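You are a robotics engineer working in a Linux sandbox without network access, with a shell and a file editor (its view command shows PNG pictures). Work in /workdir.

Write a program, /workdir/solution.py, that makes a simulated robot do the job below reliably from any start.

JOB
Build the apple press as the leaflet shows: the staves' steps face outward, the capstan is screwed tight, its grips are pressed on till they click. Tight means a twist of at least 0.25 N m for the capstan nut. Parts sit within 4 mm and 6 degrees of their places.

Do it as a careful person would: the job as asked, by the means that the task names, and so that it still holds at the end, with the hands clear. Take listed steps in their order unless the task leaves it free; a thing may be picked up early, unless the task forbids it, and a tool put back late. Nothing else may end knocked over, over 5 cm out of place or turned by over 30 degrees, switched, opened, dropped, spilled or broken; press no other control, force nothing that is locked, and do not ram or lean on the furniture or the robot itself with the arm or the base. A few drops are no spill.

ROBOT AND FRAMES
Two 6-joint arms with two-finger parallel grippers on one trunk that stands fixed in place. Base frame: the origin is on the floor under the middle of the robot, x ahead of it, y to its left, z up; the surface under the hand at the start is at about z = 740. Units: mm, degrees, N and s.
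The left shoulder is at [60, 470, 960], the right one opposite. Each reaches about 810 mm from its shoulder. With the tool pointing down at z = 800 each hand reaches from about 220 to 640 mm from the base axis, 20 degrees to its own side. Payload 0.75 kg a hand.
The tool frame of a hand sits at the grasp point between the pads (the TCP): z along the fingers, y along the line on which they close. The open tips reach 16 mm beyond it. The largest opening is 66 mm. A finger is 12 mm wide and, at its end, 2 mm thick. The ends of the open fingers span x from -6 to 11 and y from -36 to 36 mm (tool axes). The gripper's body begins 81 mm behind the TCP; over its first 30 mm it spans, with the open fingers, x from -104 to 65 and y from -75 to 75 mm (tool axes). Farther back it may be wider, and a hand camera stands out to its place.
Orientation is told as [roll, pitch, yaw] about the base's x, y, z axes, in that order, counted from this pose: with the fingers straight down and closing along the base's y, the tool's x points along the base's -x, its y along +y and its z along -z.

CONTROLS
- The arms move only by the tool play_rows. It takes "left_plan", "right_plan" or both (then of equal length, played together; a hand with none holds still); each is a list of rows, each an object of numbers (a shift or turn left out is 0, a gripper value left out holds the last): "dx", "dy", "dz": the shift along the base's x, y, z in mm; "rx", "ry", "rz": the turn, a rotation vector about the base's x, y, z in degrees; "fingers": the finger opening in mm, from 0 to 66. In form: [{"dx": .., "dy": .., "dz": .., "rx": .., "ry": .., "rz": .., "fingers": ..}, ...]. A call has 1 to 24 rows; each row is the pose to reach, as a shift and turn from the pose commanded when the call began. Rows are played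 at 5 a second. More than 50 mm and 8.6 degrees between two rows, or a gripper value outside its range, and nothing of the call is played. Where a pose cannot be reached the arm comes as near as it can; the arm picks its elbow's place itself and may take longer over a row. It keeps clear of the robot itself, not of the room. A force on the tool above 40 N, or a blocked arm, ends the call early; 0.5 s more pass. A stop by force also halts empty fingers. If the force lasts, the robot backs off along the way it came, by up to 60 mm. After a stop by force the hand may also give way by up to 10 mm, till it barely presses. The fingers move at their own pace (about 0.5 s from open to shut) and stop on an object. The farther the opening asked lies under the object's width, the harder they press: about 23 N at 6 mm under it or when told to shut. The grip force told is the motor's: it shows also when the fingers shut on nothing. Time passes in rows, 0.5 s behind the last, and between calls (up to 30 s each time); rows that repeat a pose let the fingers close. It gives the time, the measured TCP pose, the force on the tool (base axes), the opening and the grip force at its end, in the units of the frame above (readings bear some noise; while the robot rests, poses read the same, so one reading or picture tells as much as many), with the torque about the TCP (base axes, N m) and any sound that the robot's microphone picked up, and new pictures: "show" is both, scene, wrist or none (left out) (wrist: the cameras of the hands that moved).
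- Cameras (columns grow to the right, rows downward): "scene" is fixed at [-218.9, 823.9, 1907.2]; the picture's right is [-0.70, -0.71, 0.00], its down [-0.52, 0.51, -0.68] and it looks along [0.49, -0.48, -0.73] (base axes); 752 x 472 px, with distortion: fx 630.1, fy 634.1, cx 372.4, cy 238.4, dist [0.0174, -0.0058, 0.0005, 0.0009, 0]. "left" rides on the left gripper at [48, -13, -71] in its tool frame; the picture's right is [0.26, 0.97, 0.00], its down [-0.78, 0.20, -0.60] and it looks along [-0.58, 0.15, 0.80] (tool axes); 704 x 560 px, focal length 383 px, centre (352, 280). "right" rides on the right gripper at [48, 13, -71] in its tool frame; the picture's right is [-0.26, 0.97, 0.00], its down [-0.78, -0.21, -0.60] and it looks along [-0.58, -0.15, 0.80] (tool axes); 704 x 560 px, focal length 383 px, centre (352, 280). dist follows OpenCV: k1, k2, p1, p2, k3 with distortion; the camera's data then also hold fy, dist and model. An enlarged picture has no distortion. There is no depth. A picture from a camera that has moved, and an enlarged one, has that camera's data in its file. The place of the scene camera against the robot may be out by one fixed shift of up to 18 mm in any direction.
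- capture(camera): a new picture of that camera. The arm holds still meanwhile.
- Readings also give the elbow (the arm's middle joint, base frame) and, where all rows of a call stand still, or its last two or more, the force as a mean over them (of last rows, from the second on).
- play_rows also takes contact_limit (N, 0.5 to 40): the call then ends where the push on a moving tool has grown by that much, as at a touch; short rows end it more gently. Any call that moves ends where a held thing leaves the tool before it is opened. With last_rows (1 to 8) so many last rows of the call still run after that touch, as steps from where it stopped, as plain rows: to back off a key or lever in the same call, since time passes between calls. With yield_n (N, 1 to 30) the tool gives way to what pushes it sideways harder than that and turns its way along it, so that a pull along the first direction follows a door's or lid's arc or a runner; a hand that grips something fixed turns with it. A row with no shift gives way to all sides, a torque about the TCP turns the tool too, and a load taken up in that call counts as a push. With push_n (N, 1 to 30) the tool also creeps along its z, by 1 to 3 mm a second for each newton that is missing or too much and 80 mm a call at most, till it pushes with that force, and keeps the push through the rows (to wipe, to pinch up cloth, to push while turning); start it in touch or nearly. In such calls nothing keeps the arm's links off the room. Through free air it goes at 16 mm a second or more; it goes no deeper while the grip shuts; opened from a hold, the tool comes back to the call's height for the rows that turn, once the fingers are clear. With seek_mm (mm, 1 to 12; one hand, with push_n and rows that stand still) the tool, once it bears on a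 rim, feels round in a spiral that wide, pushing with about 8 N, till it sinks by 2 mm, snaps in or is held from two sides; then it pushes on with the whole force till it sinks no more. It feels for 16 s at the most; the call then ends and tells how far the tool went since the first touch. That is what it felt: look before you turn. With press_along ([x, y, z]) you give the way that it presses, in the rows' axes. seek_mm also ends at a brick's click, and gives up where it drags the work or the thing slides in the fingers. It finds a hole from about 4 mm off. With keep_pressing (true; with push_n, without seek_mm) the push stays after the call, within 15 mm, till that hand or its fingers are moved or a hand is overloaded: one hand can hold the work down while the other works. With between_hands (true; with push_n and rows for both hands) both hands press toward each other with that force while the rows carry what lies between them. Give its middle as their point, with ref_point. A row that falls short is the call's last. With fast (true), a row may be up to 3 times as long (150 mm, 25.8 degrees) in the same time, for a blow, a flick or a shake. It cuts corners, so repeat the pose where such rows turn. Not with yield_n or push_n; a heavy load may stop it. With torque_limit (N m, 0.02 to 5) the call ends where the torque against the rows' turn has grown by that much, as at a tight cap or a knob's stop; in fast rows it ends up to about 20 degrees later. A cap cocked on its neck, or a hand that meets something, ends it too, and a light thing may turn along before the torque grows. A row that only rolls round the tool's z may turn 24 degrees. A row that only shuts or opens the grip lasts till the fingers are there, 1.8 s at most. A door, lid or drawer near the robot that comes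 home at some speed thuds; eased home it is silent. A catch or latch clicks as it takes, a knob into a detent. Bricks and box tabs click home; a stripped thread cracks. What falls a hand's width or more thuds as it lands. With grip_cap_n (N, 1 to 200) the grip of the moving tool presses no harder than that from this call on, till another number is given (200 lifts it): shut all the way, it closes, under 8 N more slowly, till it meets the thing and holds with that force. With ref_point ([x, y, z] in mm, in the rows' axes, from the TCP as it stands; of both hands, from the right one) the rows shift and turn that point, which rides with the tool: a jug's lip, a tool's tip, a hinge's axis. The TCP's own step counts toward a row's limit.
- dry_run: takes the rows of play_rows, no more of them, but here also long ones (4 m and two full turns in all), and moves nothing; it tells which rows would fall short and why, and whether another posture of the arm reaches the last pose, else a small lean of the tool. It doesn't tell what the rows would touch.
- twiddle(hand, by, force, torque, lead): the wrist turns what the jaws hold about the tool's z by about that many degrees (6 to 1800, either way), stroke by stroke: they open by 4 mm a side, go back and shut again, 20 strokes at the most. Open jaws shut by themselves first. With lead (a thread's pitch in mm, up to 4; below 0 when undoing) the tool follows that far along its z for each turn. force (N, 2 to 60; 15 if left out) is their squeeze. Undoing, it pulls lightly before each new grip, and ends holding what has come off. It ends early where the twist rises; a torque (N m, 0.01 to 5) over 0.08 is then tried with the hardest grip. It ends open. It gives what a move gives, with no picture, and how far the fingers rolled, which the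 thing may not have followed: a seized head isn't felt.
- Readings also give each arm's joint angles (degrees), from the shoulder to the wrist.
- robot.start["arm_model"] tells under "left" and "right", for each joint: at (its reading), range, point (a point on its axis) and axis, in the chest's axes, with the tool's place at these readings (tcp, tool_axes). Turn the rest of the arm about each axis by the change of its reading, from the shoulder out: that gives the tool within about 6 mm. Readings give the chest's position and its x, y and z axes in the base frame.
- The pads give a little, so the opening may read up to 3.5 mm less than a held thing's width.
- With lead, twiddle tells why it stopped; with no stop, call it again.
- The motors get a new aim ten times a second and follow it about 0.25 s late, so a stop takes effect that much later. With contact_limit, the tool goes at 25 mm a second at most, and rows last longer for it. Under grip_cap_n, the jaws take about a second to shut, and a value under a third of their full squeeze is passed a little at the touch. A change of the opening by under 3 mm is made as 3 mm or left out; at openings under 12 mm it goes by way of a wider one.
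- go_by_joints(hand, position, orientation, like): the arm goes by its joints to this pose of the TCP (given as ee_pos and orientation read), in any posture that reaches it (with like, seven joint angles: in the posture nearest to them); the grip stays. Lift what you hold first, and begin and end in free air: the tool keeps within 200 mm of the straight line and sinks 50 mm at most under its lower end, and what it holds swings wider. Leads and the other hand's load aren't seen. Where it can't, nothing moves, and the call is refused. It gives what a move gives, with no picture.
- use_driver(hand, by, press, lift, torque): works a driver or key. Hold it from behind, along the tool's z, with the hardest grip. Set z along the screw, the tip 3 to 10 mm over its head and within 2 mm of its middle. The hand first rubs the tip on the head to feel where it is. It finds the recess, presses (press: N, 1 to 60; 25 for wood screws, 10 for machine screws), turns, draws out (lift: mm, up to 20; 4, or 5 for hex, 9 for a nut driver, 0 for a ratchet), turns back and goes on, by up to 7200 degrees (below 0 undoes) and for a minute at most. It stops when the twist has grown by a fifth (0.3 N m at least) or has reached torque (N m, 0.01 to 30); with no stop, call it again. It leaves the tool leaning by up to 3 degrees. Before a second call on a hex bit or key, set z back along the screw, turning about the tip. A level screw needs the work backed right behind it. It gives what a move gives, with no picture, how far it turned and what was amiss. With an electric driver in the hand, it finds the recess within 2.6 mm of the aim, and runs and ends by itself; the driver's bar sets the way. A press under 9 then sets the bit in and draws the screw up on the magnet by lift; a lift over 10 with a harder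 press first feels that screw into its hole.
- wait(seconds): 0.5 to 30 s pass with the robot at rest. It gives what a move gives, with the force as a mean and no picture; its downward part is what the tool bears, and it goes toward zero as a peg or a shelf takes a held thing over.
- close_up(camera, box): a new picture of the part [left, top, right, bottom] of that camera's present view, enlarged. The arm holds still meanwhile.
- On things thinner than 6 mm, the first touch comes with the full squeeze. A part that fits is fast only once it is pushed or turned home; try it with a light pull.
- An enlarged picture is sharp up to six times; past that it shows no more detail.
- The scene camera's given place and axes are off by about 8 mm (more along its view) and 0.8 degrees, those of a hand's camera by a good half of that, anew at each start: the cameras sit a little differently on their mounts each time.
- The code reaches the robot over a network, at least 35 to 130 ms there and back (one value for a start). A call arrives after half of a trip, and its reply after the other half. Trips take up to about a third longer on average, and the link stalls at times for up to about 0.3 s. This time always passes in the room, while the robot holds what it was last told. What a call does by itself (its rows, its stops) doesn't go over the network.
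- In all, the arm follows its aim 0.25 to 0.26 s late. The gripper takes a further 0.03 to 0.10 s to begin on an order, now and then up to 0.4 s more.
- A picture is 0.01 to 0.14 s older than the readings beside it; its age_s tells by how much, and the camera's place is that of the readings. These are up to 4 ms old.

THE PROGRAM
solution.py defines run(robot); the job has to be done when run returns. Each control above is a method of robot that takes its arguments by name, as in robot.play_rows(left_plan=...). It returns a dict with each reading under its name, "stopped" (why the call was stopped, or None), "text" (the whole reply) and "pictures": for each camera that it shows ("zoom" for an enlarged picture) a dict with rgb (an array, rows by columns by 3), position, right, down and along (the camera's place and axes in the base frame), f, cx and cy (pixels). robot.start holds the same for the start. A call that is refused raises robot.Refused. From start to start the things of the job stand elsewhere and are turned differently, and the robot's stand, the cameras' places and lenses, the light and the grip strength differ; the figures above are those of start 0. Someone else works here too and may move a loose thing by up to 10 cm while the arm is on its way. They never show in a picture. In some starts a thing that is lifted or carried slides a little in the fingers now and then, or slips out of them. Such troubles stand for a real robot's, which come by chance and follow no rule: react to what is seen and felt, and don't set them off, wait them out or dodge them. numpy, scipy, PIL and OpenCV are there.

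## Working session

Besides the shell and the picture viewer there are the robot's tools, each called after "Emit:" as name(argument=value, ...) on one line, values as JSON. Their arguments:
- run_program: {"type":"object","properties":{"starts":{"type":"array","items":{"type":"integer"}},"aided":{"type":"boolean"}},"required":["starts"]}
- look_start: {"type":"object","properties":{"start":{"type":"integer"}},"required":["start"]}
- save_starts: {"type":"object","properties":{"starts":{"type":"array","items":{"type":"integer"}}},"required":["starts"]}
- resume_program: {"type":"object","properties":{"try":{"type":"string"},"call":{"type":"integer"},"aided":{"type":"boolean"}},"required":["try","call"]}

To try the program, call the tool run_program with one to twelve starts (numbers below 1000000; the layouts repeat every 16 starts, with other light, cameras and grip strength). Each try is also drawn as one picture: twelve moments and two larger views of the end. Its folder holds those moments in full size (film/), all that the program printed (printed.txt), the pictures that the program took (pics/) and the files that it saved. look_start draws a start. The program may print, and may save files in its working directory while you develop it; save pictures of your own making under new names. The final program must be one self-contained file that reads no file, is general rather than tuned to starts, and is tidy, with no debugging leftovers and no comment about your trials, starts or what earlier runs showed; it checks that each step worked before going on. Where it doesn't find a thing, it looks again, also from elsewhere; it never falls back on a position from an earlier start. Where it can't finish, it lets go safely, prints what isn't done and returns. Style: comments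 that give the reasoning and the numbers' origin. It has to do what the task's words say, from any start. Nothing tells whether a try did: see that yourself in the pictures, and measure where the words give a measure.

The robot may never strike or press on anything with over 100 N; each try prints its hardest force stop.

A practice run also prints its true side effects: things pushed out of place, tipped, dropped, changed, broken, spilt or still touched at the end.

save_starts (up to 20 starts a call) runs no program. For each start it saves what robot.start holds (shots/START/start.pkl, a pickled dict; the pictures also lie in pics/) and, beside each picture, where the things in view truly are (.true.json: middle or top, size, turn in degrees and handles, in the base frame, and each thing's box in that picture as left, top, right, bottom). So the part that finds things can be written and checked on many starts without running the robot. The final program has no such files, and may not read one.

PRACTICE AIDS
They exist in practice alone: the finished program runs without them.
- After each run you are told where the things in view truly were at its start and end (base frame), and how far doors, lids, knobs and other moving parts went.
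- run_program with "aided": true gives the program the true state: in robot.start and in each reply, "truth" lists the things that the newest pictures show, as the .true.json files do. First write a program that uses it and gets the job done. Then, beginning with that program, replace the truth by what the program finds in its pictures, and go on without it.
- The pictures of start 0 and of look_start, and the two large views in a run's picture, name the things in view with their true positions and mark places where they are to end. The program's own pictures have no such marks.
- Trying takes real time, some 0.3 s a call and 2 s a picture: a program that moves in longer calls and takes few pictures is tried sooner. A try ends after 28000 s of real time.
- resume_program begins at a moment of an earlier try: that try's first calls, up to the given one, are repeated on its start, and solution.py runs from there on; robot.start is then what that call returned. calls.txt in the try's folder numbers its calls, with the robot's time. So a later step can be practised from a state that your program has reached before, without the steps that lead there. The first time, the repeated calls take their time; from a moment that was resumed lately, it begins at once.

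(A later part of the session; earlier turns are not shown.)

```bash
cd /workdir && ls && ls src dev runs | head -150 && diff <(cat solution.py) dev/final_v2.py && echo same; diff -r src /tmp/src_v2
```

```text
__pycache__
dev
pics
runs
shots
solution.py
src
start0
tmp
dev:
b1.py
b2.py
b3.py
b4.py
b5.py
blocks.py
body.py
build.py
c1.py
c2.py
c3.py
cases.py
col0.py
d0.py
d1.py
e0.py
ed.py
ends.py
f1.py
f2.py
final_v2.py
fs.py
hook.py
j0.py
j1.py
k0.py
layouts.py
lib.py
m1.py
m10.py
m11.py
m12.py
m13.py
m2.py
m3.py
m4.py
m5.py
m6.py
m7.py
m8.py
m9.py
mc.py
meas.py
meas2.py
meas3.py
meas4.py
meas5.py
meas6.py
mont.py
ms.py
ms_grip.py
ms_nut.py
ms_nut2.py
ms_nut3.py
n0.py
n1.py
o0.py
o1.py
p0.py
p1.py
p2.py
probe.py
q0.py
q1.py
q2.py
q3.py
r.py
r0.py
rebuild.py
rt.py
s0.py
sm
stress.py
t1.py
t2.py
tr.py
trace.py
v0.py
v1.py
v2.py
world.py
x
x0.py

runs:
002_start1
003_start1
004_start1
005_start1
006_start1
007_start1
008_start1
009_start1
009_start2
010_start1
011_start0
011_start11
011_start2
011_start3
011_start5
011_start6
011_start8
011_start9
012_start0
013_start0
014_start0
015_start0
016_start0
017_start0
018_start0
019_start0
020_start0
021_start0
022_start0
023_start0
024_start0
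025_start0
026_start0
027_start0
028_start0
029_start0
030_start0
031_start0
032_start0
033_start0
034_start0
035_start1
035_start5
035_start8
035_start9
036_start16
036_start17
036_start18
036_start19
036_start20
036_start21
036_start22
036_start23
037_start24
037_start25
037_start26
037_start27
037_start28
037_start29
037_start30
037_start31
037_start32
037_start33
037_start34
same
diff -r src/30_models.py /tmp/src_v2/30_models.py
81c81
<     """The camera's usual place: 50 mm off the tool's axis, 14.8 degrees round it, tipped in by 36.6."""
---
>     """The camera's stated place: 50 mm off the tool's axis, 14.8 degrees round it, tipped in by 36.6."""
diff -r src/50_kin.py /tmp/src_v2/50_kin.py
16,18c16
<         # The camera's stated place can be some millimetres from its usual one, and a held part would seem shifted by as much.
<         stated = inverse(read_tool(start, hand)) @ read_camera(start["pictures"][hand])
<         self.mount = pose(camera_mount(hand)[:3, :3], stated[:3, 3])
---
>         self.mount = camera_mount(hand)
68c66
<         # Per hand six joint offsets and the camera's shift, most along its view, and turn; then the base's place and yaw.
---
>         # Per hand six joint offsets and the camera's shift and turn; then the base's place and yaw.
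70c68
<         self.doubt = np.r_[np.tile(np.r_[np.array([1.5, 0.8, 0.8, 2.5, 2.2, 2.5]) * DEG, 3, 3, 6, [0.3 * DEG] * 3], 2), 25, 25, 3, 8 * DEG]
---
>         self.doubt = np.r_[np.tile(np.r_[np.array([1.5, 0.8, 0.8, 2.5, 2.2, 2.5]) * DEG, [3.0] * 3, [0.3 * DEG] * 3], 2), 25, 25, 3, 8 * DEG]
```

```bash
cd /workdir && cat src/35_kinds*
```

```text
# ---------------------------------------------------------------- kinds of parts

TOOL_DOWN = np.diag([-1.0, 1, -1, 1])
ROUND = 24  # a round part counts as having this many like sides
LEANS = np.arange(-70, 71, 10) * DEG
UPRIGHT = np.eye(4)
MAP_STEP = 3.0
TIP = np.array([1.25, 0, 16])  # between the fingers' ends, in tool axes
PAD = TIP - [0, 0, 4]


class Kind:
    """A kind of part: how it looks, how it may lie and where it may then be pinched.

    Each way of lying, the usual one first, is the part's pose on a table and a list of
    pinches. A pinch is (x, y, z) of the point between the pads, the bearing in degrees of
    the line on which they close, counted from y, and the part's width there.
    """

    def __init__(self, name, shape, paint, sides, mass, *ways):
        self.name, self.shape, self.paint, self.sides, self.mass, self.ways = name, shape, paint, sides, mass, ways
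        self.rests = np.array([rest for rest, _ in ways])
        self.likes = turn(2, np.arange(sides) * 2 * np.pi / sides)
        self.points, self.normals = shape.surface(5.0)
        self.skin = KDTree(shape.surface(1.5)[0])
        # Half turns about its middle leave it in much the same space. Those that don't leave it looking the same are its flips.
        self.halves = shift(*shape.middle) @ np.array([turn(axis, np.pi) for axis in range(3)]) @ shift(*-shape.middle)
        self.reversible = self.skin.query(place(self.halves[0], self.points))[0].max() < 1.5
        self.flips = np.r_[[UPRIGHT], self.halves[:0 if self.reversible else 3 if sides == 1 else 1]]

    def plain(self, frame):
        """Of the poses in which the part looks just the same, the one that is most like its ways of lying."""
        if self.reversible and frame[2, 2] < 0:
            frame = frame @ self.halves[0]
        if self.sides == ROUND:
            return frame @ turn(2, np.arctan2(-frame[2, 1], -frame[2, 0]))
        return frame @ self.likes[(self.rests[:, 2, :3] @ (frame[2, :3] @ self.likes[:, :3, :3]).T).max(0).argmax()]

    def astray(self, frame, places):
        """How far the part lies at its worst from each of some places; a round part's spin doesn't count."""
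        marks = self.points if self.sides < ROUND else self.shape.middle + np.outer([-1, 1], UP) * self.shape.radius
        return norm(place(frame, marks) - place(places, marks)).max(-1)

    def is_level(self, frame):
        return angle_between(self.rests[:, 2, :3], frame[2, :3]).min() < 3 * DEG

    def levelled(self, frame, height):
        """The most like pose in which the part lies on a level floor."""
        rest = self.rests[angle_between(self.rests[:, 2, :3], frame[2, :3]).argmin()]
        level = turn(2, yaw_of(frame @ inverse(rest))) @ rest
        return shift(*((frame - level) @ np.r_[self.shape.middle, 1])[:2], height) @ level

    @cached_property
    def grasps(self):
        """Tool poses in the part's frame, each pinch leaning by steps about its line; the widths; and a cost for the risky ones.

        A leaning finger bites with its lower corner, so that it reaches about 5 mm under the pinch at any lean.
        A heavy part that is held far from its middle may sag in the fingers, or more easily swing about their closing line.
        """
        corner, middle = shift(3 * np.clip(LEANS / (20 * DEG), -1, 1)), self.shape.middle[None]
        frames, widths, costs = [], [], []
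        for rest, pinches in self.ways:
            for x, y, z, bearing, width in pinches:
                pinch = inverse(rest) @ shift(x, y, z) @ turn(2, bearing * DEG)
                frames.append(pinch @ TOOL_DOWN @ turn(1, LEANS) @ corner @ shift(*-PAD))
                widths.append(width)
                costs.append(0.6 * (rest is not self.ways[0][0]) + (self.mass * place(inverse(pinch), middle)[0]) ** 2 @ [0.16, 0.04, 0])
        return np.concatenate(frames), np.repeat(widths, len(LEANS)), np.repeat(costs - min(costs), len(LEANS))

    @cached_property
    def footprints(self):
        """Per way of lying, the height of its upper side and its pattern from above at each yaw."""
        result = []
        for rest in self.rests:
            upper = place(rest, self.points[self.normals @ rest[2, :3] > 0.5])
            period = 2 * np.pi / self.sides if rest[2, 2] > 0.9 else 2 * np.pi
            yaws = np.arange(0, period, 8 / self.shape.radius if period > 0.3 else 1)
            result.append((np.median(upper[:, 2]), [(frame, self.pattern(frame)) for frame in turn(2, yaws) @ rest]))
        return result

    def pattern(self, frame):
        """A filter that gives the mean over the part, less half the mean over a band around it."""
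        half = int(self.shape.radius / MAP_STEP) + 5
        fine = np.zeros((4 * (2 * half + 1),) * 2, np.uint8)
        for face in place(frame, self.shape.faces)[..., 1::-1]:
            cv2.fillConvexPoly(fine, np.round(4 * (face / MAP_STEP + half) + 1.5).astype(np.int32), 1)
        distance = cv2.distanceTransform(1 - fine, cv2.DIST_L2, 3) * MAP_STEP / 4
        inside, band = distance == 0, (distance > 4) & (distance < 11)
        return 16 * cv2.resize(inside / inside.sum() - 0.5 * band / band.sum(), None, fx=0.25, fy=0.25,
                               interpolation=cv2.INTER_AREA)


def lying(height, middle, tip=90):
    """A part tipped over about y, with a point of its axis at a height above the origin."""
    return shift(z=height) @ turn(1, tip * DEG) @ shift(z=-middle)


STRAINER = Kind("strainer plate", lathe([(7.6, 0), (53, 0), (53, 2), (14.2, 2)] + disc(14.2, 14, 0.4)[3:]),
                "steel", ROUND, 0.05, (UPRIGHT, [(0, 0, 9.5, 0, 28.4)]))
BOARD = Kind("pressing board", lathe(disc(53, 16)[:5] + [(20, 16)] + disc(20, 28)[3:]),
             "pale wood", ROUND, 0.1, (UPRIGHT, [(0, 0, 23.5, 0, 40)]))
SPACER = Kind("spacer block", lathe(disc(26, 26)), "dark wood", ROUND, 0.04,
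              (UPRIGHT, [(0, 0, 14, 0, 52)]), (lying(26, 13), [(0, 0, 24, 0, 52)]))
COLLAR = Kind("thrust collar", lathe(disc(19, 9)), "brass", ROUND, 0.04, (UPRIGHT, [(0, 0, 7.3, 0, 38)]))
STAVE = Kind("stave", stave_shape(), "dark wood", 1, 0.03,
             (UPRIGHT, [(x, y, z, bearing, width) for x, z, width in ((-2, 96.5, 7), (0, 80, 11))
                        for y in (-11, 0, 11) for bearing in (90, 270)]
              + [(x, 0, z, bearing, 40) for x, z in ((-2, 96), (0, 80)) for bearing in (0, 180)]),
             *[(lying(height, 52) @ turn(2, roll * DEG), [(x, 0, z, bearing, width) for x in along for bearing in (0, 180)])
               for height, along, z, width, rolls in ((5.5, (-34, 0, 24, 40), 7.3, 40, (0, 180)), (20, (-34, 0, 26), 30, 11, (90, 270)))
               for roll in rolls])
HOOP = Kind("basket hoop", lathe([(69.3, 0), (72.5, 0), (72.5, 16), (69.3, 16), (68.3, 15), (68.3, 1), (69.3, 0)], 8),
            "iron", 8, 0.08, (UPRIGHT, [(70.4, y, 12, bearing, 4.2) for y in (-14, 0, 14) for bearing in (90, 270)]))
NUT = Kind("capstan nut", nut_shape(), "red", 2, 0.08,
           (UPRIGHT, [(0, 0, 14, bearing, 29.6) for bearing in (-25, -12, 0, 12, 25)]
            + [(x, 0, 12, 0, 16.2) for x in (26, 40)]
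            + [(PIN_RADIUS, 0, 27.5, side * bearing, 8) for bearing in range(60, 121, 15) for side in (1, -1)]),
           (lying(14.8, 11) @ turn(2, 90 * DEG), [(16, y, 14.8, 0, 8) for y in (-PIN_RADIUS, PIN_RADIUS)]
            + [(x, y, z, bearing, width) for x, y, z, width in ((0, 0, 23, 22), (3, -35, 16, 8.1), (3, 35, 16, 8.1))
               for bearing in (90, 270)]))
GRIP = Kind("capstan grip", grip_shape(), "black", ROUND, 0.015,
            (lying(12.4, 20, 88), [(5, 0, 12, 0, 25), (0, 0, 13, 90, 40)]), (UPRIGHT, [(0, 0, 26, 0, 25)]))
FULL_RACK = Kind("stave rack", sum((STAVE.shape.moved(frame) for frame in RACK_PLACES), RACK), "any wood", 1, 0, (UPRIGHT, []))
PAINT_OF = {BASE: "red", **{kind.shape: kind.paint for kind in (STRAINER, HOOP, COLLAR, NUT, GRIP)}}  # all else is wooden
```

```bash
cd /workdir && cat src/75_planning.py
```

```text
# ---------------------------------------------------------------- choosing grasps

HOPELESS = 14.0  # the cost of a push after which there still is no grasp; an easy grasp costs 1, an awkward one 5


class Grasp:
    """A plan to move a part: who takes it, how, and to which pose it is brought."""

    def __init__(self, cost, arm, part, in_hand, width, goal):
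        self.cost, self.arm, self.part, self.in_hand, self.width, self.goal = cost, arm, part, in_hand, width, goal
        self.final = True  # else the goal is a spot on the table, for a fresh grasp

    @property
    def tool(self):
        return self.part.frame @ inverse(self.in_hand)


class Shove:
    """A plan to push a part: who does it, from which pose of the tool, and by which shift; with a grasp, that pose is the held thing's."""

    def __init__(self, cost, arm, part, start, travel, grasp=None):
        self.cost, self.arm, self.part, self.start, self.travel, self.grasp = cost, arm, part, start, travel, grasp


def taking_gap(width):
    return np.minimum(width + 12, OPEN)


def leaving_gap(width):
    return np.minimum(width + 8, OPEN)


def raised(tools, height):
    """Tool poses moved up as steeply as they can be without a finger sweeping through what lies between the two."""
    line = tools[..., :3, 1]
    return pose(position=height * unit(UP - line * line[..., 2:])) @ tools


def shut_hands():
    """Tool poses that have the fingers' ends at the origin, at every bearing and lean."""
    return (turn(2, np.arange(ROUND) * 2 * np.pi / ROUND)[:, None] @ TOOL_DOWN @ turn(1, LEANS)).reshape(-1, 4, 4) @ shift(*-TIP)


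class Planner(Cell):
    """Last approaches are vertical wherever they can be, so that the height map need only be asked at their lowest pose."""

    setbacks = 0

    def pose_costs(self, arm, tools, gaps, rise, space, slants=(0, 0.2), heights=(0,)):
        """How awkward it is to come down on each tool pose from a height; infinite if it can't be done.

        Slants bound how far the fingers' closing line may be off level, as sines; room is checked at the given heights.
        """
        costs = np.full(tools.shape[:-2], np.inf)
        slant = abs(tools[..., 2, 1])
        index = np.flatnonzero((slant >= slants[0]) & (slant < slants[1]) & (tools[..., 2, 2] < 0.3))
        tools = tools.reshape(-1, 4, 4)[index]
        low, high = arm.geometry.joints(tools), arm.geometry.joints(raised(tools, rise))
        total = np.where(arm.allows(low) & arm.allows(high) & (arm.distance(low, high) < 150 + 3 * rise),
                         np.maximum(arm.strain(low), arm.strain(high)) + 0.5 * (1 + tools[:, 2, 2]), np.inf)
        fingers, rest = np.full((2, len(index)), Relief.FAR)
        for height, gap in product(heights, gaps):
            left = (total < np.inf) & (fingers > 0.5) & (rest > 2)
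            if left.any():
                room = self.bodies[arm.hand].room(space, arm.geometry.joints(raised(tools[left], height)),
                                                  np.broadcast_to(gap, costs.shape).ravel()[index[left]])
                fingers[left], rest[left] = np.minimum([fingers[left], rest[left]], room)
        costs.flat[index] = np.where((fingers > 0.5) & (rest > 2), total + 3 * np.exp(-fingers / 2.5) + 4 * np.exp(-rest / 5), np.inf)
        return costs

    def sunk(self, part):
        """How far a part seems sunk into the table. It was measured low, then, and the table round it would be too."""
        return max(self.table - place(part.frame, part.kind.points)[:, 2].min(), 0)

    def on_press(self, part):
        return norm((part.middle - self.base[:3, 3])[:2]) < 100 and part.middle[2] > self.base[2, 3] - 10

    def take_costs(self, arm, part, relief, slanted=False):
        """Per like pose of the part and per grasp."""
        grasps, widths, extra = part.kind.grasps
        tools, gaps = shift(z=self.sunk(part)) @ part.frame @ part.kind.likes[:, None] @ grasps, [taking_gap(widths)]
        costs = self.pose_costs(arm, tools, gaps, 50, relief)
        if slanted:
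            around = Around(self.relief_of(self.things([part])), part)
            costs = np.minimum(costs, 0.5 + 2 * abs(tools[..., 2, 1])
                               + self.pose_costs(arm, tools, gaps, 50, around, (0.05, 0.8), (0, 12, 25, 40)))
        return costs + extra

    def leave_costs(self, arm, kind, goals, rise, relief):
        """Per goal and per grasp."""
        grasps, widths, _ = kind.grasps
        return self.pose_costs(arm, goals[:, None] @ grasps, [leaving_gap(widths), widths], rise, relief)

    def best_grasp(self, arm, part, take, goals, leave):
        """After setbacks chance has a say, so that a failed grasp isn't tried over and over."""
        total = take.min(0) + leave.min(0) + RANDOM.uniform(-0.3, 0.3, take.shape[1]) * self.setbacks
        grasp, kind = total.argmin(), part.kind
        like = kind.likes[take[:, grasp].argmin()]
        return Grasp(total[grasp], arm, part, inverse(like @ kind.grasps[0][grasp]), kind.grasps[1][grasp],
                     goals[leave[:, grasp].argmin()] @ inverse(like))

    def plan(self, parts, goals, rise):
        """The best way to bring one of these parts to one of the goals, or else to a spot from which it gets there, or else a push.

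        A part that has tumbled, or fallen on the press, goes first: it may be in the way of the others, or they may shut it in.
        """
        kind, arms = parts[0].kind, list(self.arms.values())
        leaves = {arm: self.leave_costs(arm, kind, goals, rise, self.relief) for arm in arms}
        urgent = [[part] for part in parts if self.on_press(part) or angle_between(part.frame[2, :3], kind.rests[0, 2, :3]) > 3 * DEG]
        for choice in urgent + [parts]:
            takes = {(arm, part): self.take_costs(arm, part, self.relief, not kind.is_level(part.frame)) for arm in arms for part in choice}
            plan = cheapest(self.best_grasp(arm, part, take, goals, leaves[arm]) for (arm, part), take in takes.items())
            if plan is None or plan.cost > 4.5:
                plan = cheapest([plan, self.plan_relay(takes, leaves)])
            if plan:
                return plan
            if (plan := cheapest(map(self.plan_shove, choice))) and (choice is parts or plan.cost < HOPELESS):
                return plan
        raise Trouble(f"no hand can get at the {kind.name}")

    def plan_relay(self, takes, leaves):
        """A move to a spot on the table, chosen for the cheapest chain of further grasps that ends at the goal."""
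        if min(take.min() for take in takes.values()) == np.inf:
            takes = {key: self.take_costs(*key, self.relief, True) for key in takes}
        first, part = min(takes, key=lambda key: takes[key].min())
        kind, arms = part.kind, list(leaves)
        spots = self.free_spots(kind, first, min(arms, key=lambda arm: leaves[arm].min()))
        if not len(spots) or takes[first, part].min() == np.inf:
            return None
        goals = (spots[:, None] @ kind.likes).reshape(-1, 4, 4)
        there = {arm: self.leave_costs(arm, kind, goals, 50, self.relief) for arm in arms}
        per_spot = np.hstack([there[arm].reshape(len(spots), kind.sides, -1).min(1) for arm in arms])
        # Each further grasp is a further risk, the more so near the table's edge. A move that leads nowhere is still better than none.
        risk = 2 + 2 * np.exp((self.area[0][0] - spots[:, 0, 3]) / 50)
        onward = np.minimum((per_spot + np.hstack([leaves[arm].min(0) for arm in arms])).min(1), 30) + risk
        hops = np.array([(per_spot + costs).min(1) for costs in per_spot]) + risk[:, None]
        for _ in range(2):
            onward = np.minimum(onward, (hops + onward).min(1))
        plan = cheapest(self.best_grasp(arm, part, takes[arm, part], goals, there[arm] + onward.repeat(kind.sides)[:, None])
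                        for arm in arms)
        if plan:
            plan.final = False
        return plan

    def free_spots(self, kind, *arms):
        """Poses in easy reach of these arms in which a part can be laid down, in each of its ways and at a few yaws."""
        low, high = self.area
        radius = norm(place(kind.rests, kind.points)[..., :2]).max()
        spots = level_grid(low + radius + 15, high, self.table, 15).reshape(-1, 3)
        if kind is HOOP:  # too wide for the table between the press and the rack, but the emptied rack bears it
            spots = np.r_[spots, place(self.rack, level_grid([-20, -20], [21, 21], RACK_TOP, 20).reshape(-1, 3))]
        ring = np.linspace(0, radius + 5, 5)[:, None, None] * turn(2, np.arange(16) * np.pi / 8)[:, :3, 0]
        spots = spots[(self.relief.height(spots[:, None] + ring.reshape(-1, 3), 9) <= spots[:, 2:] + 0.5).all(1)]
        reach = np.max([abs(norm((spots - arm.geometry.shoulder)[:, :2]) - 420) for arm in arms], 0)
        rests = [rest for rest in kind.rests for _ in range(1 if kind.sides == ROUND and rest[2, 2] > 0.9 else 3)]
        return np.array([shift(*spot) @ turn(2, RANDOM.uniform(0, 2 * np.pi)) @ rest
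                         for spot in distinct(spots[np.argsort(reach)], 50, 6 if kind is STAVE else 12) for rest in rests]).reshape(-1, 4, 4)

    def easiest(self, arm, goals, rise):
        """Of several goals, the one best reached with the part as it now sits in the fingers; None if none is in reach."""
        tools = shift(z=3) @ goals @ inverse(arm.held.frame)
        costs = (self.pose_costs(arm, tools, [arm.gap, leaving_gap(arm.gap)], rise, self.relief)
                 + arm.distance(arm.geometry.joints(tools), arm.joints) / 300)
        return goals[costs.argmin()] if costs.min(initial=np.inf) < np.inf else None

    def pushes(self, part, others):
        """Straight pushes along which a part is free to slide among the others, the best first.

        Each is its cost, a frame at the part's back with x along the push, and its length. A push that ends
        out of any grasp's reach is worth the more, the nearer it comes to the shoulder on its side of the press,
        and isn't made if it leads away from there and out of easy reach.
        """
        points, (low, high), result = place(shift(z=self.sunk(part)) @ part.frame, part.kind.points), self.area, []
        shoulder = self.arms["left" if part.middle[1] > self.base[1, 3] else "right"].geometry.shoulder
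        low, high = np.minimum(low + 25, points.min(0)[:2]), np.maximum(high, points.max(0)[:2])
        for bearing, length in product(np.arange(16) * np.pi / 8, (35, 70, 110)):
            frame = shift(*part.middle[:2], points[:, 2].min()) @ turn(2, bearing)
            swept = points + np.linspace(0, length, 12)[1:, None, None] * frame[:3, 0]
            # What lies under the bowl's rim already may slide on under it.
            free = swept[..., 2] + 2 > np.where(points[:, 2] + 2 > others.height(points, 3), others.height(swept, 3), 0)
            if free.all() and (swept[..., :2] > low).all() and (swept[..., :2] < high).all():
                moved, local = Part(part.kind, shift(*length * frame[:3, 0]) @ part.frame), place(inverse(frame), points)
                before, after = norm(part.middle - shoulder), norm(moved.middle - shoulder)
                cost = min(*(self.take_costs(arm, moved, others).min() for arm in self.arms.values()),
                           HOPELESS + (after - before) / 25 if after < max(before, 620) else np.inf)
                # The farther behind its middle a part is pushed, the sooner it turns aside; a round one rolls across its axis.
                back = local[abs(local[:, 1]) < 22, 0].min()
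                cost += length / 70 - back / 20 + 12 * (part.kind.sides == ROUND) * (frame[:3, 0] @ part.frame[:3, 2]) ** 2
                result.append((cost + RANDOM.uniform(0, 0.5), frame @ shift(back), length))
        return sorted(result, key=lambda push: push[0])

    def plan_shove(self, part):
        """The best push for a part that no grasp can get at; None if there is none.

        It is made with a shut hand or better with a stave, which is wider, reaches farther and keeps the hand high.
        """
        others, best = self.relief_of(self.things([part])), None
        staves = [other for other in self.loose if other.kind is STAVE and other is not part and other.frame[2, 2] > 0.99]
        takes = {(arm, stave): self.take_costs(arm, stave, self.relief) for arm in self.arms.values() for stave in staves}
        for (cost, frame, length), arm, back in product(self.pushes(part, others), self.arms.values(), (14, 26)):
            if best and best.cost < cost + 3:
                break
            # The pusher comes down behind the part, farther if it has to lean over it, and runs a little over the table.
            start, travel = frame @ shift(-back, 0, 4), shift(*(length + back - 6) * frame[:3, 0])
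            tools = start @ shift(z=3) @ shut_hands()
            costs = self.pose_costs(arm, tools, [0], 40, self.relief) + self.pose_costs(arm, travel @ tools, [0], 40, others)
            best = cheapest([best, Shove(cost + back / 20 + costs.min() + 4, arm, part, tools[costs.argmin()], travel)])
            goals = (start @ shift(y=np.array([-12, 0, 12]))[:, None] @ turn(2, np.array([0, np.pi]))).reshape(-1, 4, 4)
            goals = goals[np.minimum(self.relief.clearance(place(goals, STAVE.points)),
                                     others.clearance(place(travel @ goals, STAVE.points))).min(1) > 2]
            if staves and len(goals):
                leave = self.leave_costs(arm, STAVE, goals, 50, self.relief) + self.leave_costs(arm, STAVE, travel @ goals, 50, others)
                for stave in staves:
                    grasp = self.best_grasp(arm, stave, takes[arm, stave], goals, leave)
                    best = cheapest([best, Shove(cost + back / 20 + grasp.cost, arm, part, grasp.goal, travel, grasp)])
        return best


def cheapest(plans):
    return min((plan for plan in plans if plan and plan.cost < np.inf), key=lambda plan: plan.cost, default=None)
```

```bash
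cd /workdir && cat src/80_handling.py
```

```text
# ---------------------------------------------------------------- taking and setting down

def apart(kind, first, second):
    """How far any point of a part lies from where it would be at another pose."""
    return norm(place(first, kind.points) - place(second, kind.points)).max(-1)


class Handling(Planner):
    """Moves parts, and deals with those that have been moved or have slipped."""

    tight = False  # whether the capstan nut is screwed home

    def find(self, kind, every=False):
        """The loose parts of a kind. A lost one is looked for nearby; all over the table too, if no other is left or every one is wanted."""
        def known():
            return [part for part in self.loose if part.kind is kind]

        while self.missing()[kind] and kind in self.last_seen and self.search(kind, (110, 220)):
            pass
        while self.missing()[kind] and (every or not known()) and self.search(kind, (110, 300, 1000)):
            pass
        self.last_seen.pop(kind, None)
        if not known():
            raise Trouble(f"the {kind.name} isn't to be found")
        return known()

    def look_at(self, arm, kind, frame, tool, again=False):
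        """A picture of a part from a little behind and above a tool pose, where the arm errs as it will there; again, from elsewhere."""
        back, up, side = RANDOM.uniform([0, 15, -25 - 35 * again], [100, 90, 25 + 35 * again], (150, 3)).T
        joints = arm.geometry.joints(shift(z=up) @ tool @ shift(0, side, -back))
        joints = joints[arm.allows(joints)]
        joints = joints[self.bodies[arm.hand].clearance(self.relief, joints, OPEN) > 10]
        if not len(joints):
            joints = self.nearest(arm, vantage_points(arm, frame[:3, 3], (180, 320), (45, 90)))[None]
        upper = place(frame, kind.points[kind.normals @ frame[2, :3] > -0.1])
        seen = in_view(arm, joints, upper[::len(upper) // 60 + 1], self.relief).mean(1)
        away, fresh = (norm((arm.geometry.tool(joints) - other)[:, :3, 3]) for other in (tool, arm.tool))
        self.go(arm, joints[np.argmax(seen - away / 600 + again * fresh / 300 - 0.1 * arm.strain(joints))], OPEN)
        return self.shoot(arm)

    def approach(self, plan):
        """Come to just above the grasp, measuring the part from farther off and again from there."""
        arm, part, kind, planned = plan.arm, plan.part, plan.part.kind, plan.part.frame
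        for again in (False, True):
            picture = self.look_at(arm, kind, planned, plan.tool, again)
            if fit := measure(kind, [picture.covered(self.things([part]))], planned, 3, 3, 0.15):
                part.frame = fit.frame
                self.remap()
                break
        else:
            self.lose(part)
        if self.observe([picture], part) or not fit or apart(kind, part.frame, planned) > 8:
            raise Trouble(f"things round the {kind.name} aren't where they were")
        self.go(arm, arm.geometry.joints(raised(plan.tool, 30)), taking_gap(plan.width))
        fit = fit_shape(kind.shape, [self.shoot(arm).covered(self.things([part]))], part.frame,
                        resting_doubt(kind, part.frame, 1, 1))
        if fit.count > 40 and fit.share < 0.3:
            raise Trouble(f"the {kind.name} has moved")

    def pinch(self, plan):
        """Come down to the grasp and close on the part. If it isn't as wide as it should be, it doesn't lie as was thought."""
        arm, tool = plan.arm, plan.tool
        try:
            arm.slide(raised(tool, 8))
            arm.settle(raised(tool, 8), PAD, 1.2)
            arm.slide(tool, 3)
            arm.settle(tool, PAD, 1.0, 2)
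            arm.set_fingers(0, 5)
            if not -4.5 < arm.gap - plan.width < 2.5:  # the pads give, so the gap reads up to 3.5 mm under the width
                raise Trouble(f"the {arm.hand} fingers closed to {arm.gap:.0f} mm, not {plan.width:.0f}")
        except Trouble:
            self.lose(plan.part)
            arm.set_fingers(taking_gap(plan.width))
            arm.slide(raised(tool, 25), free=False)
            raise

    def take(self, plan):
        arm, part = plan.arm, plan.part
        self.approach(plan)
        self.pinch(plan)
        in_hand = inverse(arm.tool) @ part.frame
        arm.held, arm.pinched = Part(part.kind, shift(y=(plan.in_hand - in_hand)[1, 3]) @ in_hand), arm.gap  # the pads centre it
        self.loose.remove(part)
        self.remap()
        if part.kind is not STAVE or part.frame[2, 2] < 0.9:  # an upright stave may stand in a groove
            self.draw_out(arm)
        self.lift_clear(arm)
        if self.check_hold(arm) and norm(step_of(inverse(in_hand) @ arm.held.frame)[3:]) > 15 * DEG:
            raise Trouble(f"the {part.kind.name} has swung in the fingers")

    def draw_out(self, arm):
        """Move a part sideways that lies on the table under or close beside something, like the spout, on which it would catch."""
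        moves = pose(position=(turn(2, np.arange(16) * np.pi / 8)[:, None] @ shift(np.arange(0, 71, 5), 0, 4))[..., :3, 3])
        points = place(moves @ arm.tool @ arm.held.frame, arm.held.kind.points)
        under, close = ((self.relief.height(points, layer) > points[..., 2] + 4).mean(-1) for layer in (0, 5))
        if close[0, 0] and points[..., 2].min() < self.table + 8:
            steps = close[:, 1:] + 0.002 * self.pose_costs(arm, moves[:, 1:] @ arm.tool, [arm.gap], 40, self.relief)
            costs = np.where(close[:, 1:], np.inf, np.where(under[:, 1:] > under[0, 0], np.inf, steps).cumsum(1))
            if costs.min() < np.inf:
                goal = moves[:, 1:].reshape(-1, 4, 4)[costs.argmin()] @ arm.tool
                arm.rise(4, 2)
                arm.slide(goal, 4, free=False)

    def lift_clear(self, arm):
        """Go straight up till the held part is out of whatever it stood in or on."""
        heights = np.arange(35, 140, 10)
        points = place(shift(z=heights) @ arm.tool @ arm.held.frame, arm.held.kind.points)
        arm.rise(heights[np.argmax(self.relief.clearance(points).min(1) > 2)], 6)

    def check_hold(self, arm):
        """Measure how the part sits in the fingers. Gives the picture with the part covered, or None if it can't be made out."""
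        held = arm.held
        if held.kind is STAVE and arm.pinched - 2.5 > arm.gap > 1:
            # Seen from its end, a stave hardly shows a slide; but the fingers have passed from its body to its thin top.
            arm.pinched, held.frame = arm.gap, held.frame @ shift(z=-17)
            raise Trouble("the stave has slid down in the fingers")
        picture = self.shoot(arm)
        tool = picture.frame @ inverse(self.calibration.mount(arm.hand))
        # The pads fix the part along their line; it may shift between them and swing about that line.
        lever = np.eye(6)
        lever[:3, 3:] = np.cross(np.eye(3), held.frame[:3, 3] - PAD).T
        for slide, swing in ((1.5, 2.5), (5, 12), (7, 35)):
            doubt = respread(lever @ spread(slide, 0.6, slide, 1.5, swing, 1.5) @ lever.T, held.frame)
            fit = fit_shape(held.kind.shape, [picture.covered(self.things())], tool @ held.frame, doubt)
            if fit.share > 0.5:
                held.frame = inverse(tool) @ fit.frame
                return picture.covered([(held.kind.shape, fit.frame)])
        return None

    def sight_support(self, arm, picture, support):
        """Measure what the held part goes on in the same picture as the part, so that the arm's errors drop out."""
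        if support is None:
            self.sight_base(picture.covered(self.things()[1:]), self.base, self.calibration.base_doubt(arm.hand, arm.readings))
        else:
            self.refit(support, picture, spread(2, 2, 2, 1, 1, 2.5))

    def refit(self, part, picture, doubt):
        """Measure a part on the press anew; says whether it was seen."""
        guess = part.frame
        if part.kind is NUT:  # the spindle holds it, so errors needn't add up from fit to fit
            guess = shift(z=NUT_SEAT if self.tight else guess[2, 3]) @ turn(2, yaw_of(guess))
        fit = fit_shape(part.kind.shape, [picture.covered(self.things([part]))], self.base @ guess, doubt)
        if fit.count < 30 or fit.found < 0.42 * fit.count + 10:  # the fewer the edges, the more easily they fit by chance
            return False
        change = inverse(self.base) @ fit.frame @ inverse(part.frame)
        for moved in [part] + self.placed(GRIP) * (part.kind is NUT):  # the grips ride on the nut
            moved.frame = change @ moved.frame
        for slot, stave in product(SLOTS, self.placed(STAVE) * (part.kind is HOOP)):  # and the staves' tops go with the hoop
            if apart(STAVE, slot, stave.frame) < 20:
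                stave.frame = nudge(np.r_[slot[:3, 3], np.cross(UP, part.frame[:3, 3]) / STAVE_TOP]) @ pose(slot[:3, :3])
        self.remap()
        return True

    def insert(self, plan, seats, entry, rest, support=None):
        """Lower the held part to rest mm above one of its seats, and give that seat in the base's frame.

        Seats are given on the support, or else on the base. Entry is the height over a seat at which the part first engages.
        """
        arm, held = plan.arm, plan.arm.held

        def goals():
            return self.base @ (np.eye(4) if support is None else support.frame) @ seats

        def tool_at(rise, offset=(0, 0)):
            return shift(*offset, rise) @ goals()[chosen] @ inverse(held.frame)

        chosen = apart(held.kind, goals(), plan.goal).argmin()
        self.go(arm, arm.geometry.joints(tool_at(entry + 18)))
        # A picture tells least about distance, so further tries go along the line of sight first.
        sight = unit((arm.tool @ held.frame - arm.tool @ arm.geometry.mount)[:2, 3])
        for along, across in ((0, 0), (0, 0), (2, 0), (-2, 0), (0, 2), (0, -2), (4, 0), (-4, 0)):
            offset = along * sight + across * sight[::-1] * [1, -1]
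            for _ in range(3):
                before = tool_at(0)
                if not (picture := self.check_hold(arm)):
                    raise Trouble(f"the {held.kind.name} can't be made out in the fingers")
                self.sight_support(arm, picture, support)
                if apart(held.kind, held.frame, plan.in_hand) > 6:
                    if (goal := self.easiest(arm, shift(z=rest) @ goals(), entry + 10)) is None:
                        raise Trouble(f"the {held.kind.name} sits too badly in the fingers")
                    chosen = apart(held.kind, goals(), goal).argmin()
                if apart(held.kind, tool_at(0) @ held.frame, before @ held.frame) < 4:
                    break
                self.go(arm, arm.geometry.joints(tool_at(entry + 14)))
            arm.slide(tool_at(entry + 5, offset), 4)
            arm.settle(tool_at(entry + 5, offset), held.frame[:3, 3])
            arm.slide(tool_at(max(entry - 9, rest), offset), 2, free=False)
            if (arm.tool @ held.frame - goals()[chosen])[2, 3] < entry - 4:
                arm.slide(tool_at(rest), 5, free=False)
                return inverse(self.base) @ goals()[chosen]
            arm.slide(tool_at(entry + 14), 4, free=False)
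        raise Trouble(f"the {held.kind.name} doesn't go in")

    def lay_down(self, arm, spot):
        """Set the held part on the table."""
        held = arm.held
        self.go(arm, arm.geometry.joints(shift(z=25) @ spot @ inverse(held.frame)))
        with suppress(Trouble):
            self.check_hold(arm)
        tool = spot @ inverse(held.frame)
        arm.slide(shift(z=6) @ tool, 5)
        arm.settle(shift(z=6) @ tool, held.frame[:3, 3], 2.0)
        arm.slide(shift(z=-3) @ tool, 1.5, free=False)
        spot = pose(spot[:3, :3], np.r_[(arm.tool @ held.frame)[:2, 3], spot[2, 3]])
        self.release(arm, self.loose, spot, 40)

    def release(self, arm, parts, frame, rise):
        """Let go of the held part, which then is one of these parts and at this pose."""
        arm.set_fingers(leaving_gap(arm.gap + 1), 4)
        parts.append(Part(arm.held.kind, frame))
        arm.held = None
        self.remap()
        arm.rise(rise)

    def put_aside(self, arm):
        """Set the held part on a free spot: in its usual way of lying, or in another, or else at whatever slant the hand can manage."""
        kind, spots = arm.held.kind, self.free_spots(arm.held.kind, arm)
        level = (spots[:, None] @ kind.likes).reshape(-1, 4, 4)
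        usual = angle_between(level[:, 2, :3], kind.rests[0, 2, :3]) < 0.1
        hanging = pose((shut_hands()[::7] @ arm.held.frame)[:, :3, :3]) @ shift(*-kind.shape.middle)
        hanging = shift(z=-place(hanging, kind.points)[..., 2].min(1)) @ hanging
        floors = shift(*np.unique(place(spots, kind.shape.middle[None])[:, 0, :2].round(-1), axis=0).T, self.table)
        for goals in (level[usual], level[~usual], (floors[:, None] @ hanging).reshape(-1, 4, 4)):
            if (goal := self.easiest(arm, goals, 30)) is not None:
                self.lay_down(arm, goal)
                if not kind.is_level(goal):  # it topples
                    self.lose(self.loose[-1])
                return
        raise Trouble(f"the {kind.name} can't be set down anywhere")

    def recover(self):
        """After a trouble, leave the hands empty and in free air."""
        for arm in (arm for arm in self.arms.values() if arm.hand not in self.away):
            if arm.held:
                arm.set_fingers(0)
                if arm.gap < 1:
                    self.last_seen[arm.held.kind] = arm.tool @ arm.held.frame
                    arm.held = None
            if arm.held:
                self.lift_clear(arm)
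                self.put_aside(arm)
            elif self.bodies[arm.hand].clearance(self.relief, arm.joints[None], arm.gap)[0] < 15:
                arm.rise(40)

    def shove(self, plan):
        """Make a push. A stave that serves for it is stood back in its place."""
        arm, part, tool = plan.arm, plan.part, plan.start
        if plan.grasp:
            self.take(plan.grasp)
            self.go(arm, arm.geometry.joints(shift(z=45) @ plan.start @ inverse(arm.held.frame)))
            self.check_hold(arm)
            tool = plan.start @ inverse(arm.held.frame)
        else:
            self.go(arm, arm.geometry.joints(shift(z=40) @ tool), 0)
        arm.slide(tool, 5)
        arm.settle(tool, TIP, 2.0, 2)
        part.frame = plan.travel @ part.frame
        self.lose(part)
        arm.slide(plan.travel @ tool, 4, free=False)
        arm.slide(shift(*-8 * unit(plan.travel[:3, 3])) @ arm.tool, 4, free=False)
        arm.rise(45)
        if plan.grasp:
            home = inverse(self.base) @ plan.grasp.part.frame
            self.release(arm, self.loose, self.base @ self.insert(plan.grasp, home[None], RACK_TOP - RACK_PLACES[0, 2, 3], 0), 40)

    def bring(self, kind, seats, entry, rest, finish, support=None):
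        """Take a part of a kind to one of its seats, by way of pushes and spots on the table if need be, and finish it there."""
        for _ in range(6):
            if strays := self.strays(kind):
                self.move_aside(strays)
                continue
            parts, goals = self.find(kind), self.base @ (np.eye(4) if support is None else support.frame) @ seats
            for part in parts:
                if kind.astray(part.frame, goals).min() < 4:  # it fell into its place
                    self.loose.remove(part)
                    self.built.append(Part(kind, inverse(self.base) @ goals[apart(kind, part.frame, goals).argmin()]))
                    return
            plan = self.plan(parts, shift(z=rest + 1) @ goals, entry - rest + 18)
            if isinstance(plan, Shove):
                self.shove(plan)
                continue
            self.take(plan)
            if plan.final:
                finish(plan.arm, self.insert(plan, seats, entry, rest, support))
                return
            self.lay_down(plan.arm, plan.goal)
        raise Trouble(f"no grasp gets the {kind.name} to its place")

    def bring_forward(self, coming):
        """Move one of the parts that the press would shut in, and say whether there was any.

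        For each kind, coming gives what will stand on the press when its turn comes.
        """
        def shut_in(part):
            later = self.relief_of(self.things([other for other in self.loose if other is not part]) + coming[part.kind])
            return min(self.take_costs(arm, part, later).min() for arm in self.arms.values()) > 4.5

        parts = self.strays() or [part for kind in coming for part in self.find(kind, every=True) if shut_in(part)]
        if parts:
            self.move_aside(parts)
        return bool(parts)

    def strays(self, wanted=None):
        """The parts that have fallen on the press, but for those of a wanted kind. Whatever has gone missing is looked for first."""
        for kind in list(self.last_seen):
            self.find(kind)
        return [part for part in self.loose if part.kind is not wanted and self.on_press(part)]

    def move_aside(self, parts):
        """Lay one of these parts on a free spot in easy reach, or else push one."""
        for part in parts:
            takes = {(arm, part): self.take_costs(arm, part, self.relief) for arm in self.arms.values()}
            if plan := self.plan_relay(takes, {arm: np.zeros((1, len(part.kind.grasps[1]))) for arm in self.arms.values()}):
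                self.take(plan)
                self.lay_down(plan.arm, plan.goal)
                return
        if not (plan := cheapest(map(self.plan_shove, parts))):
            raise Trouble(f"no hand can get at the {parts[0].kind.name}")
        self.shove(plan)
```

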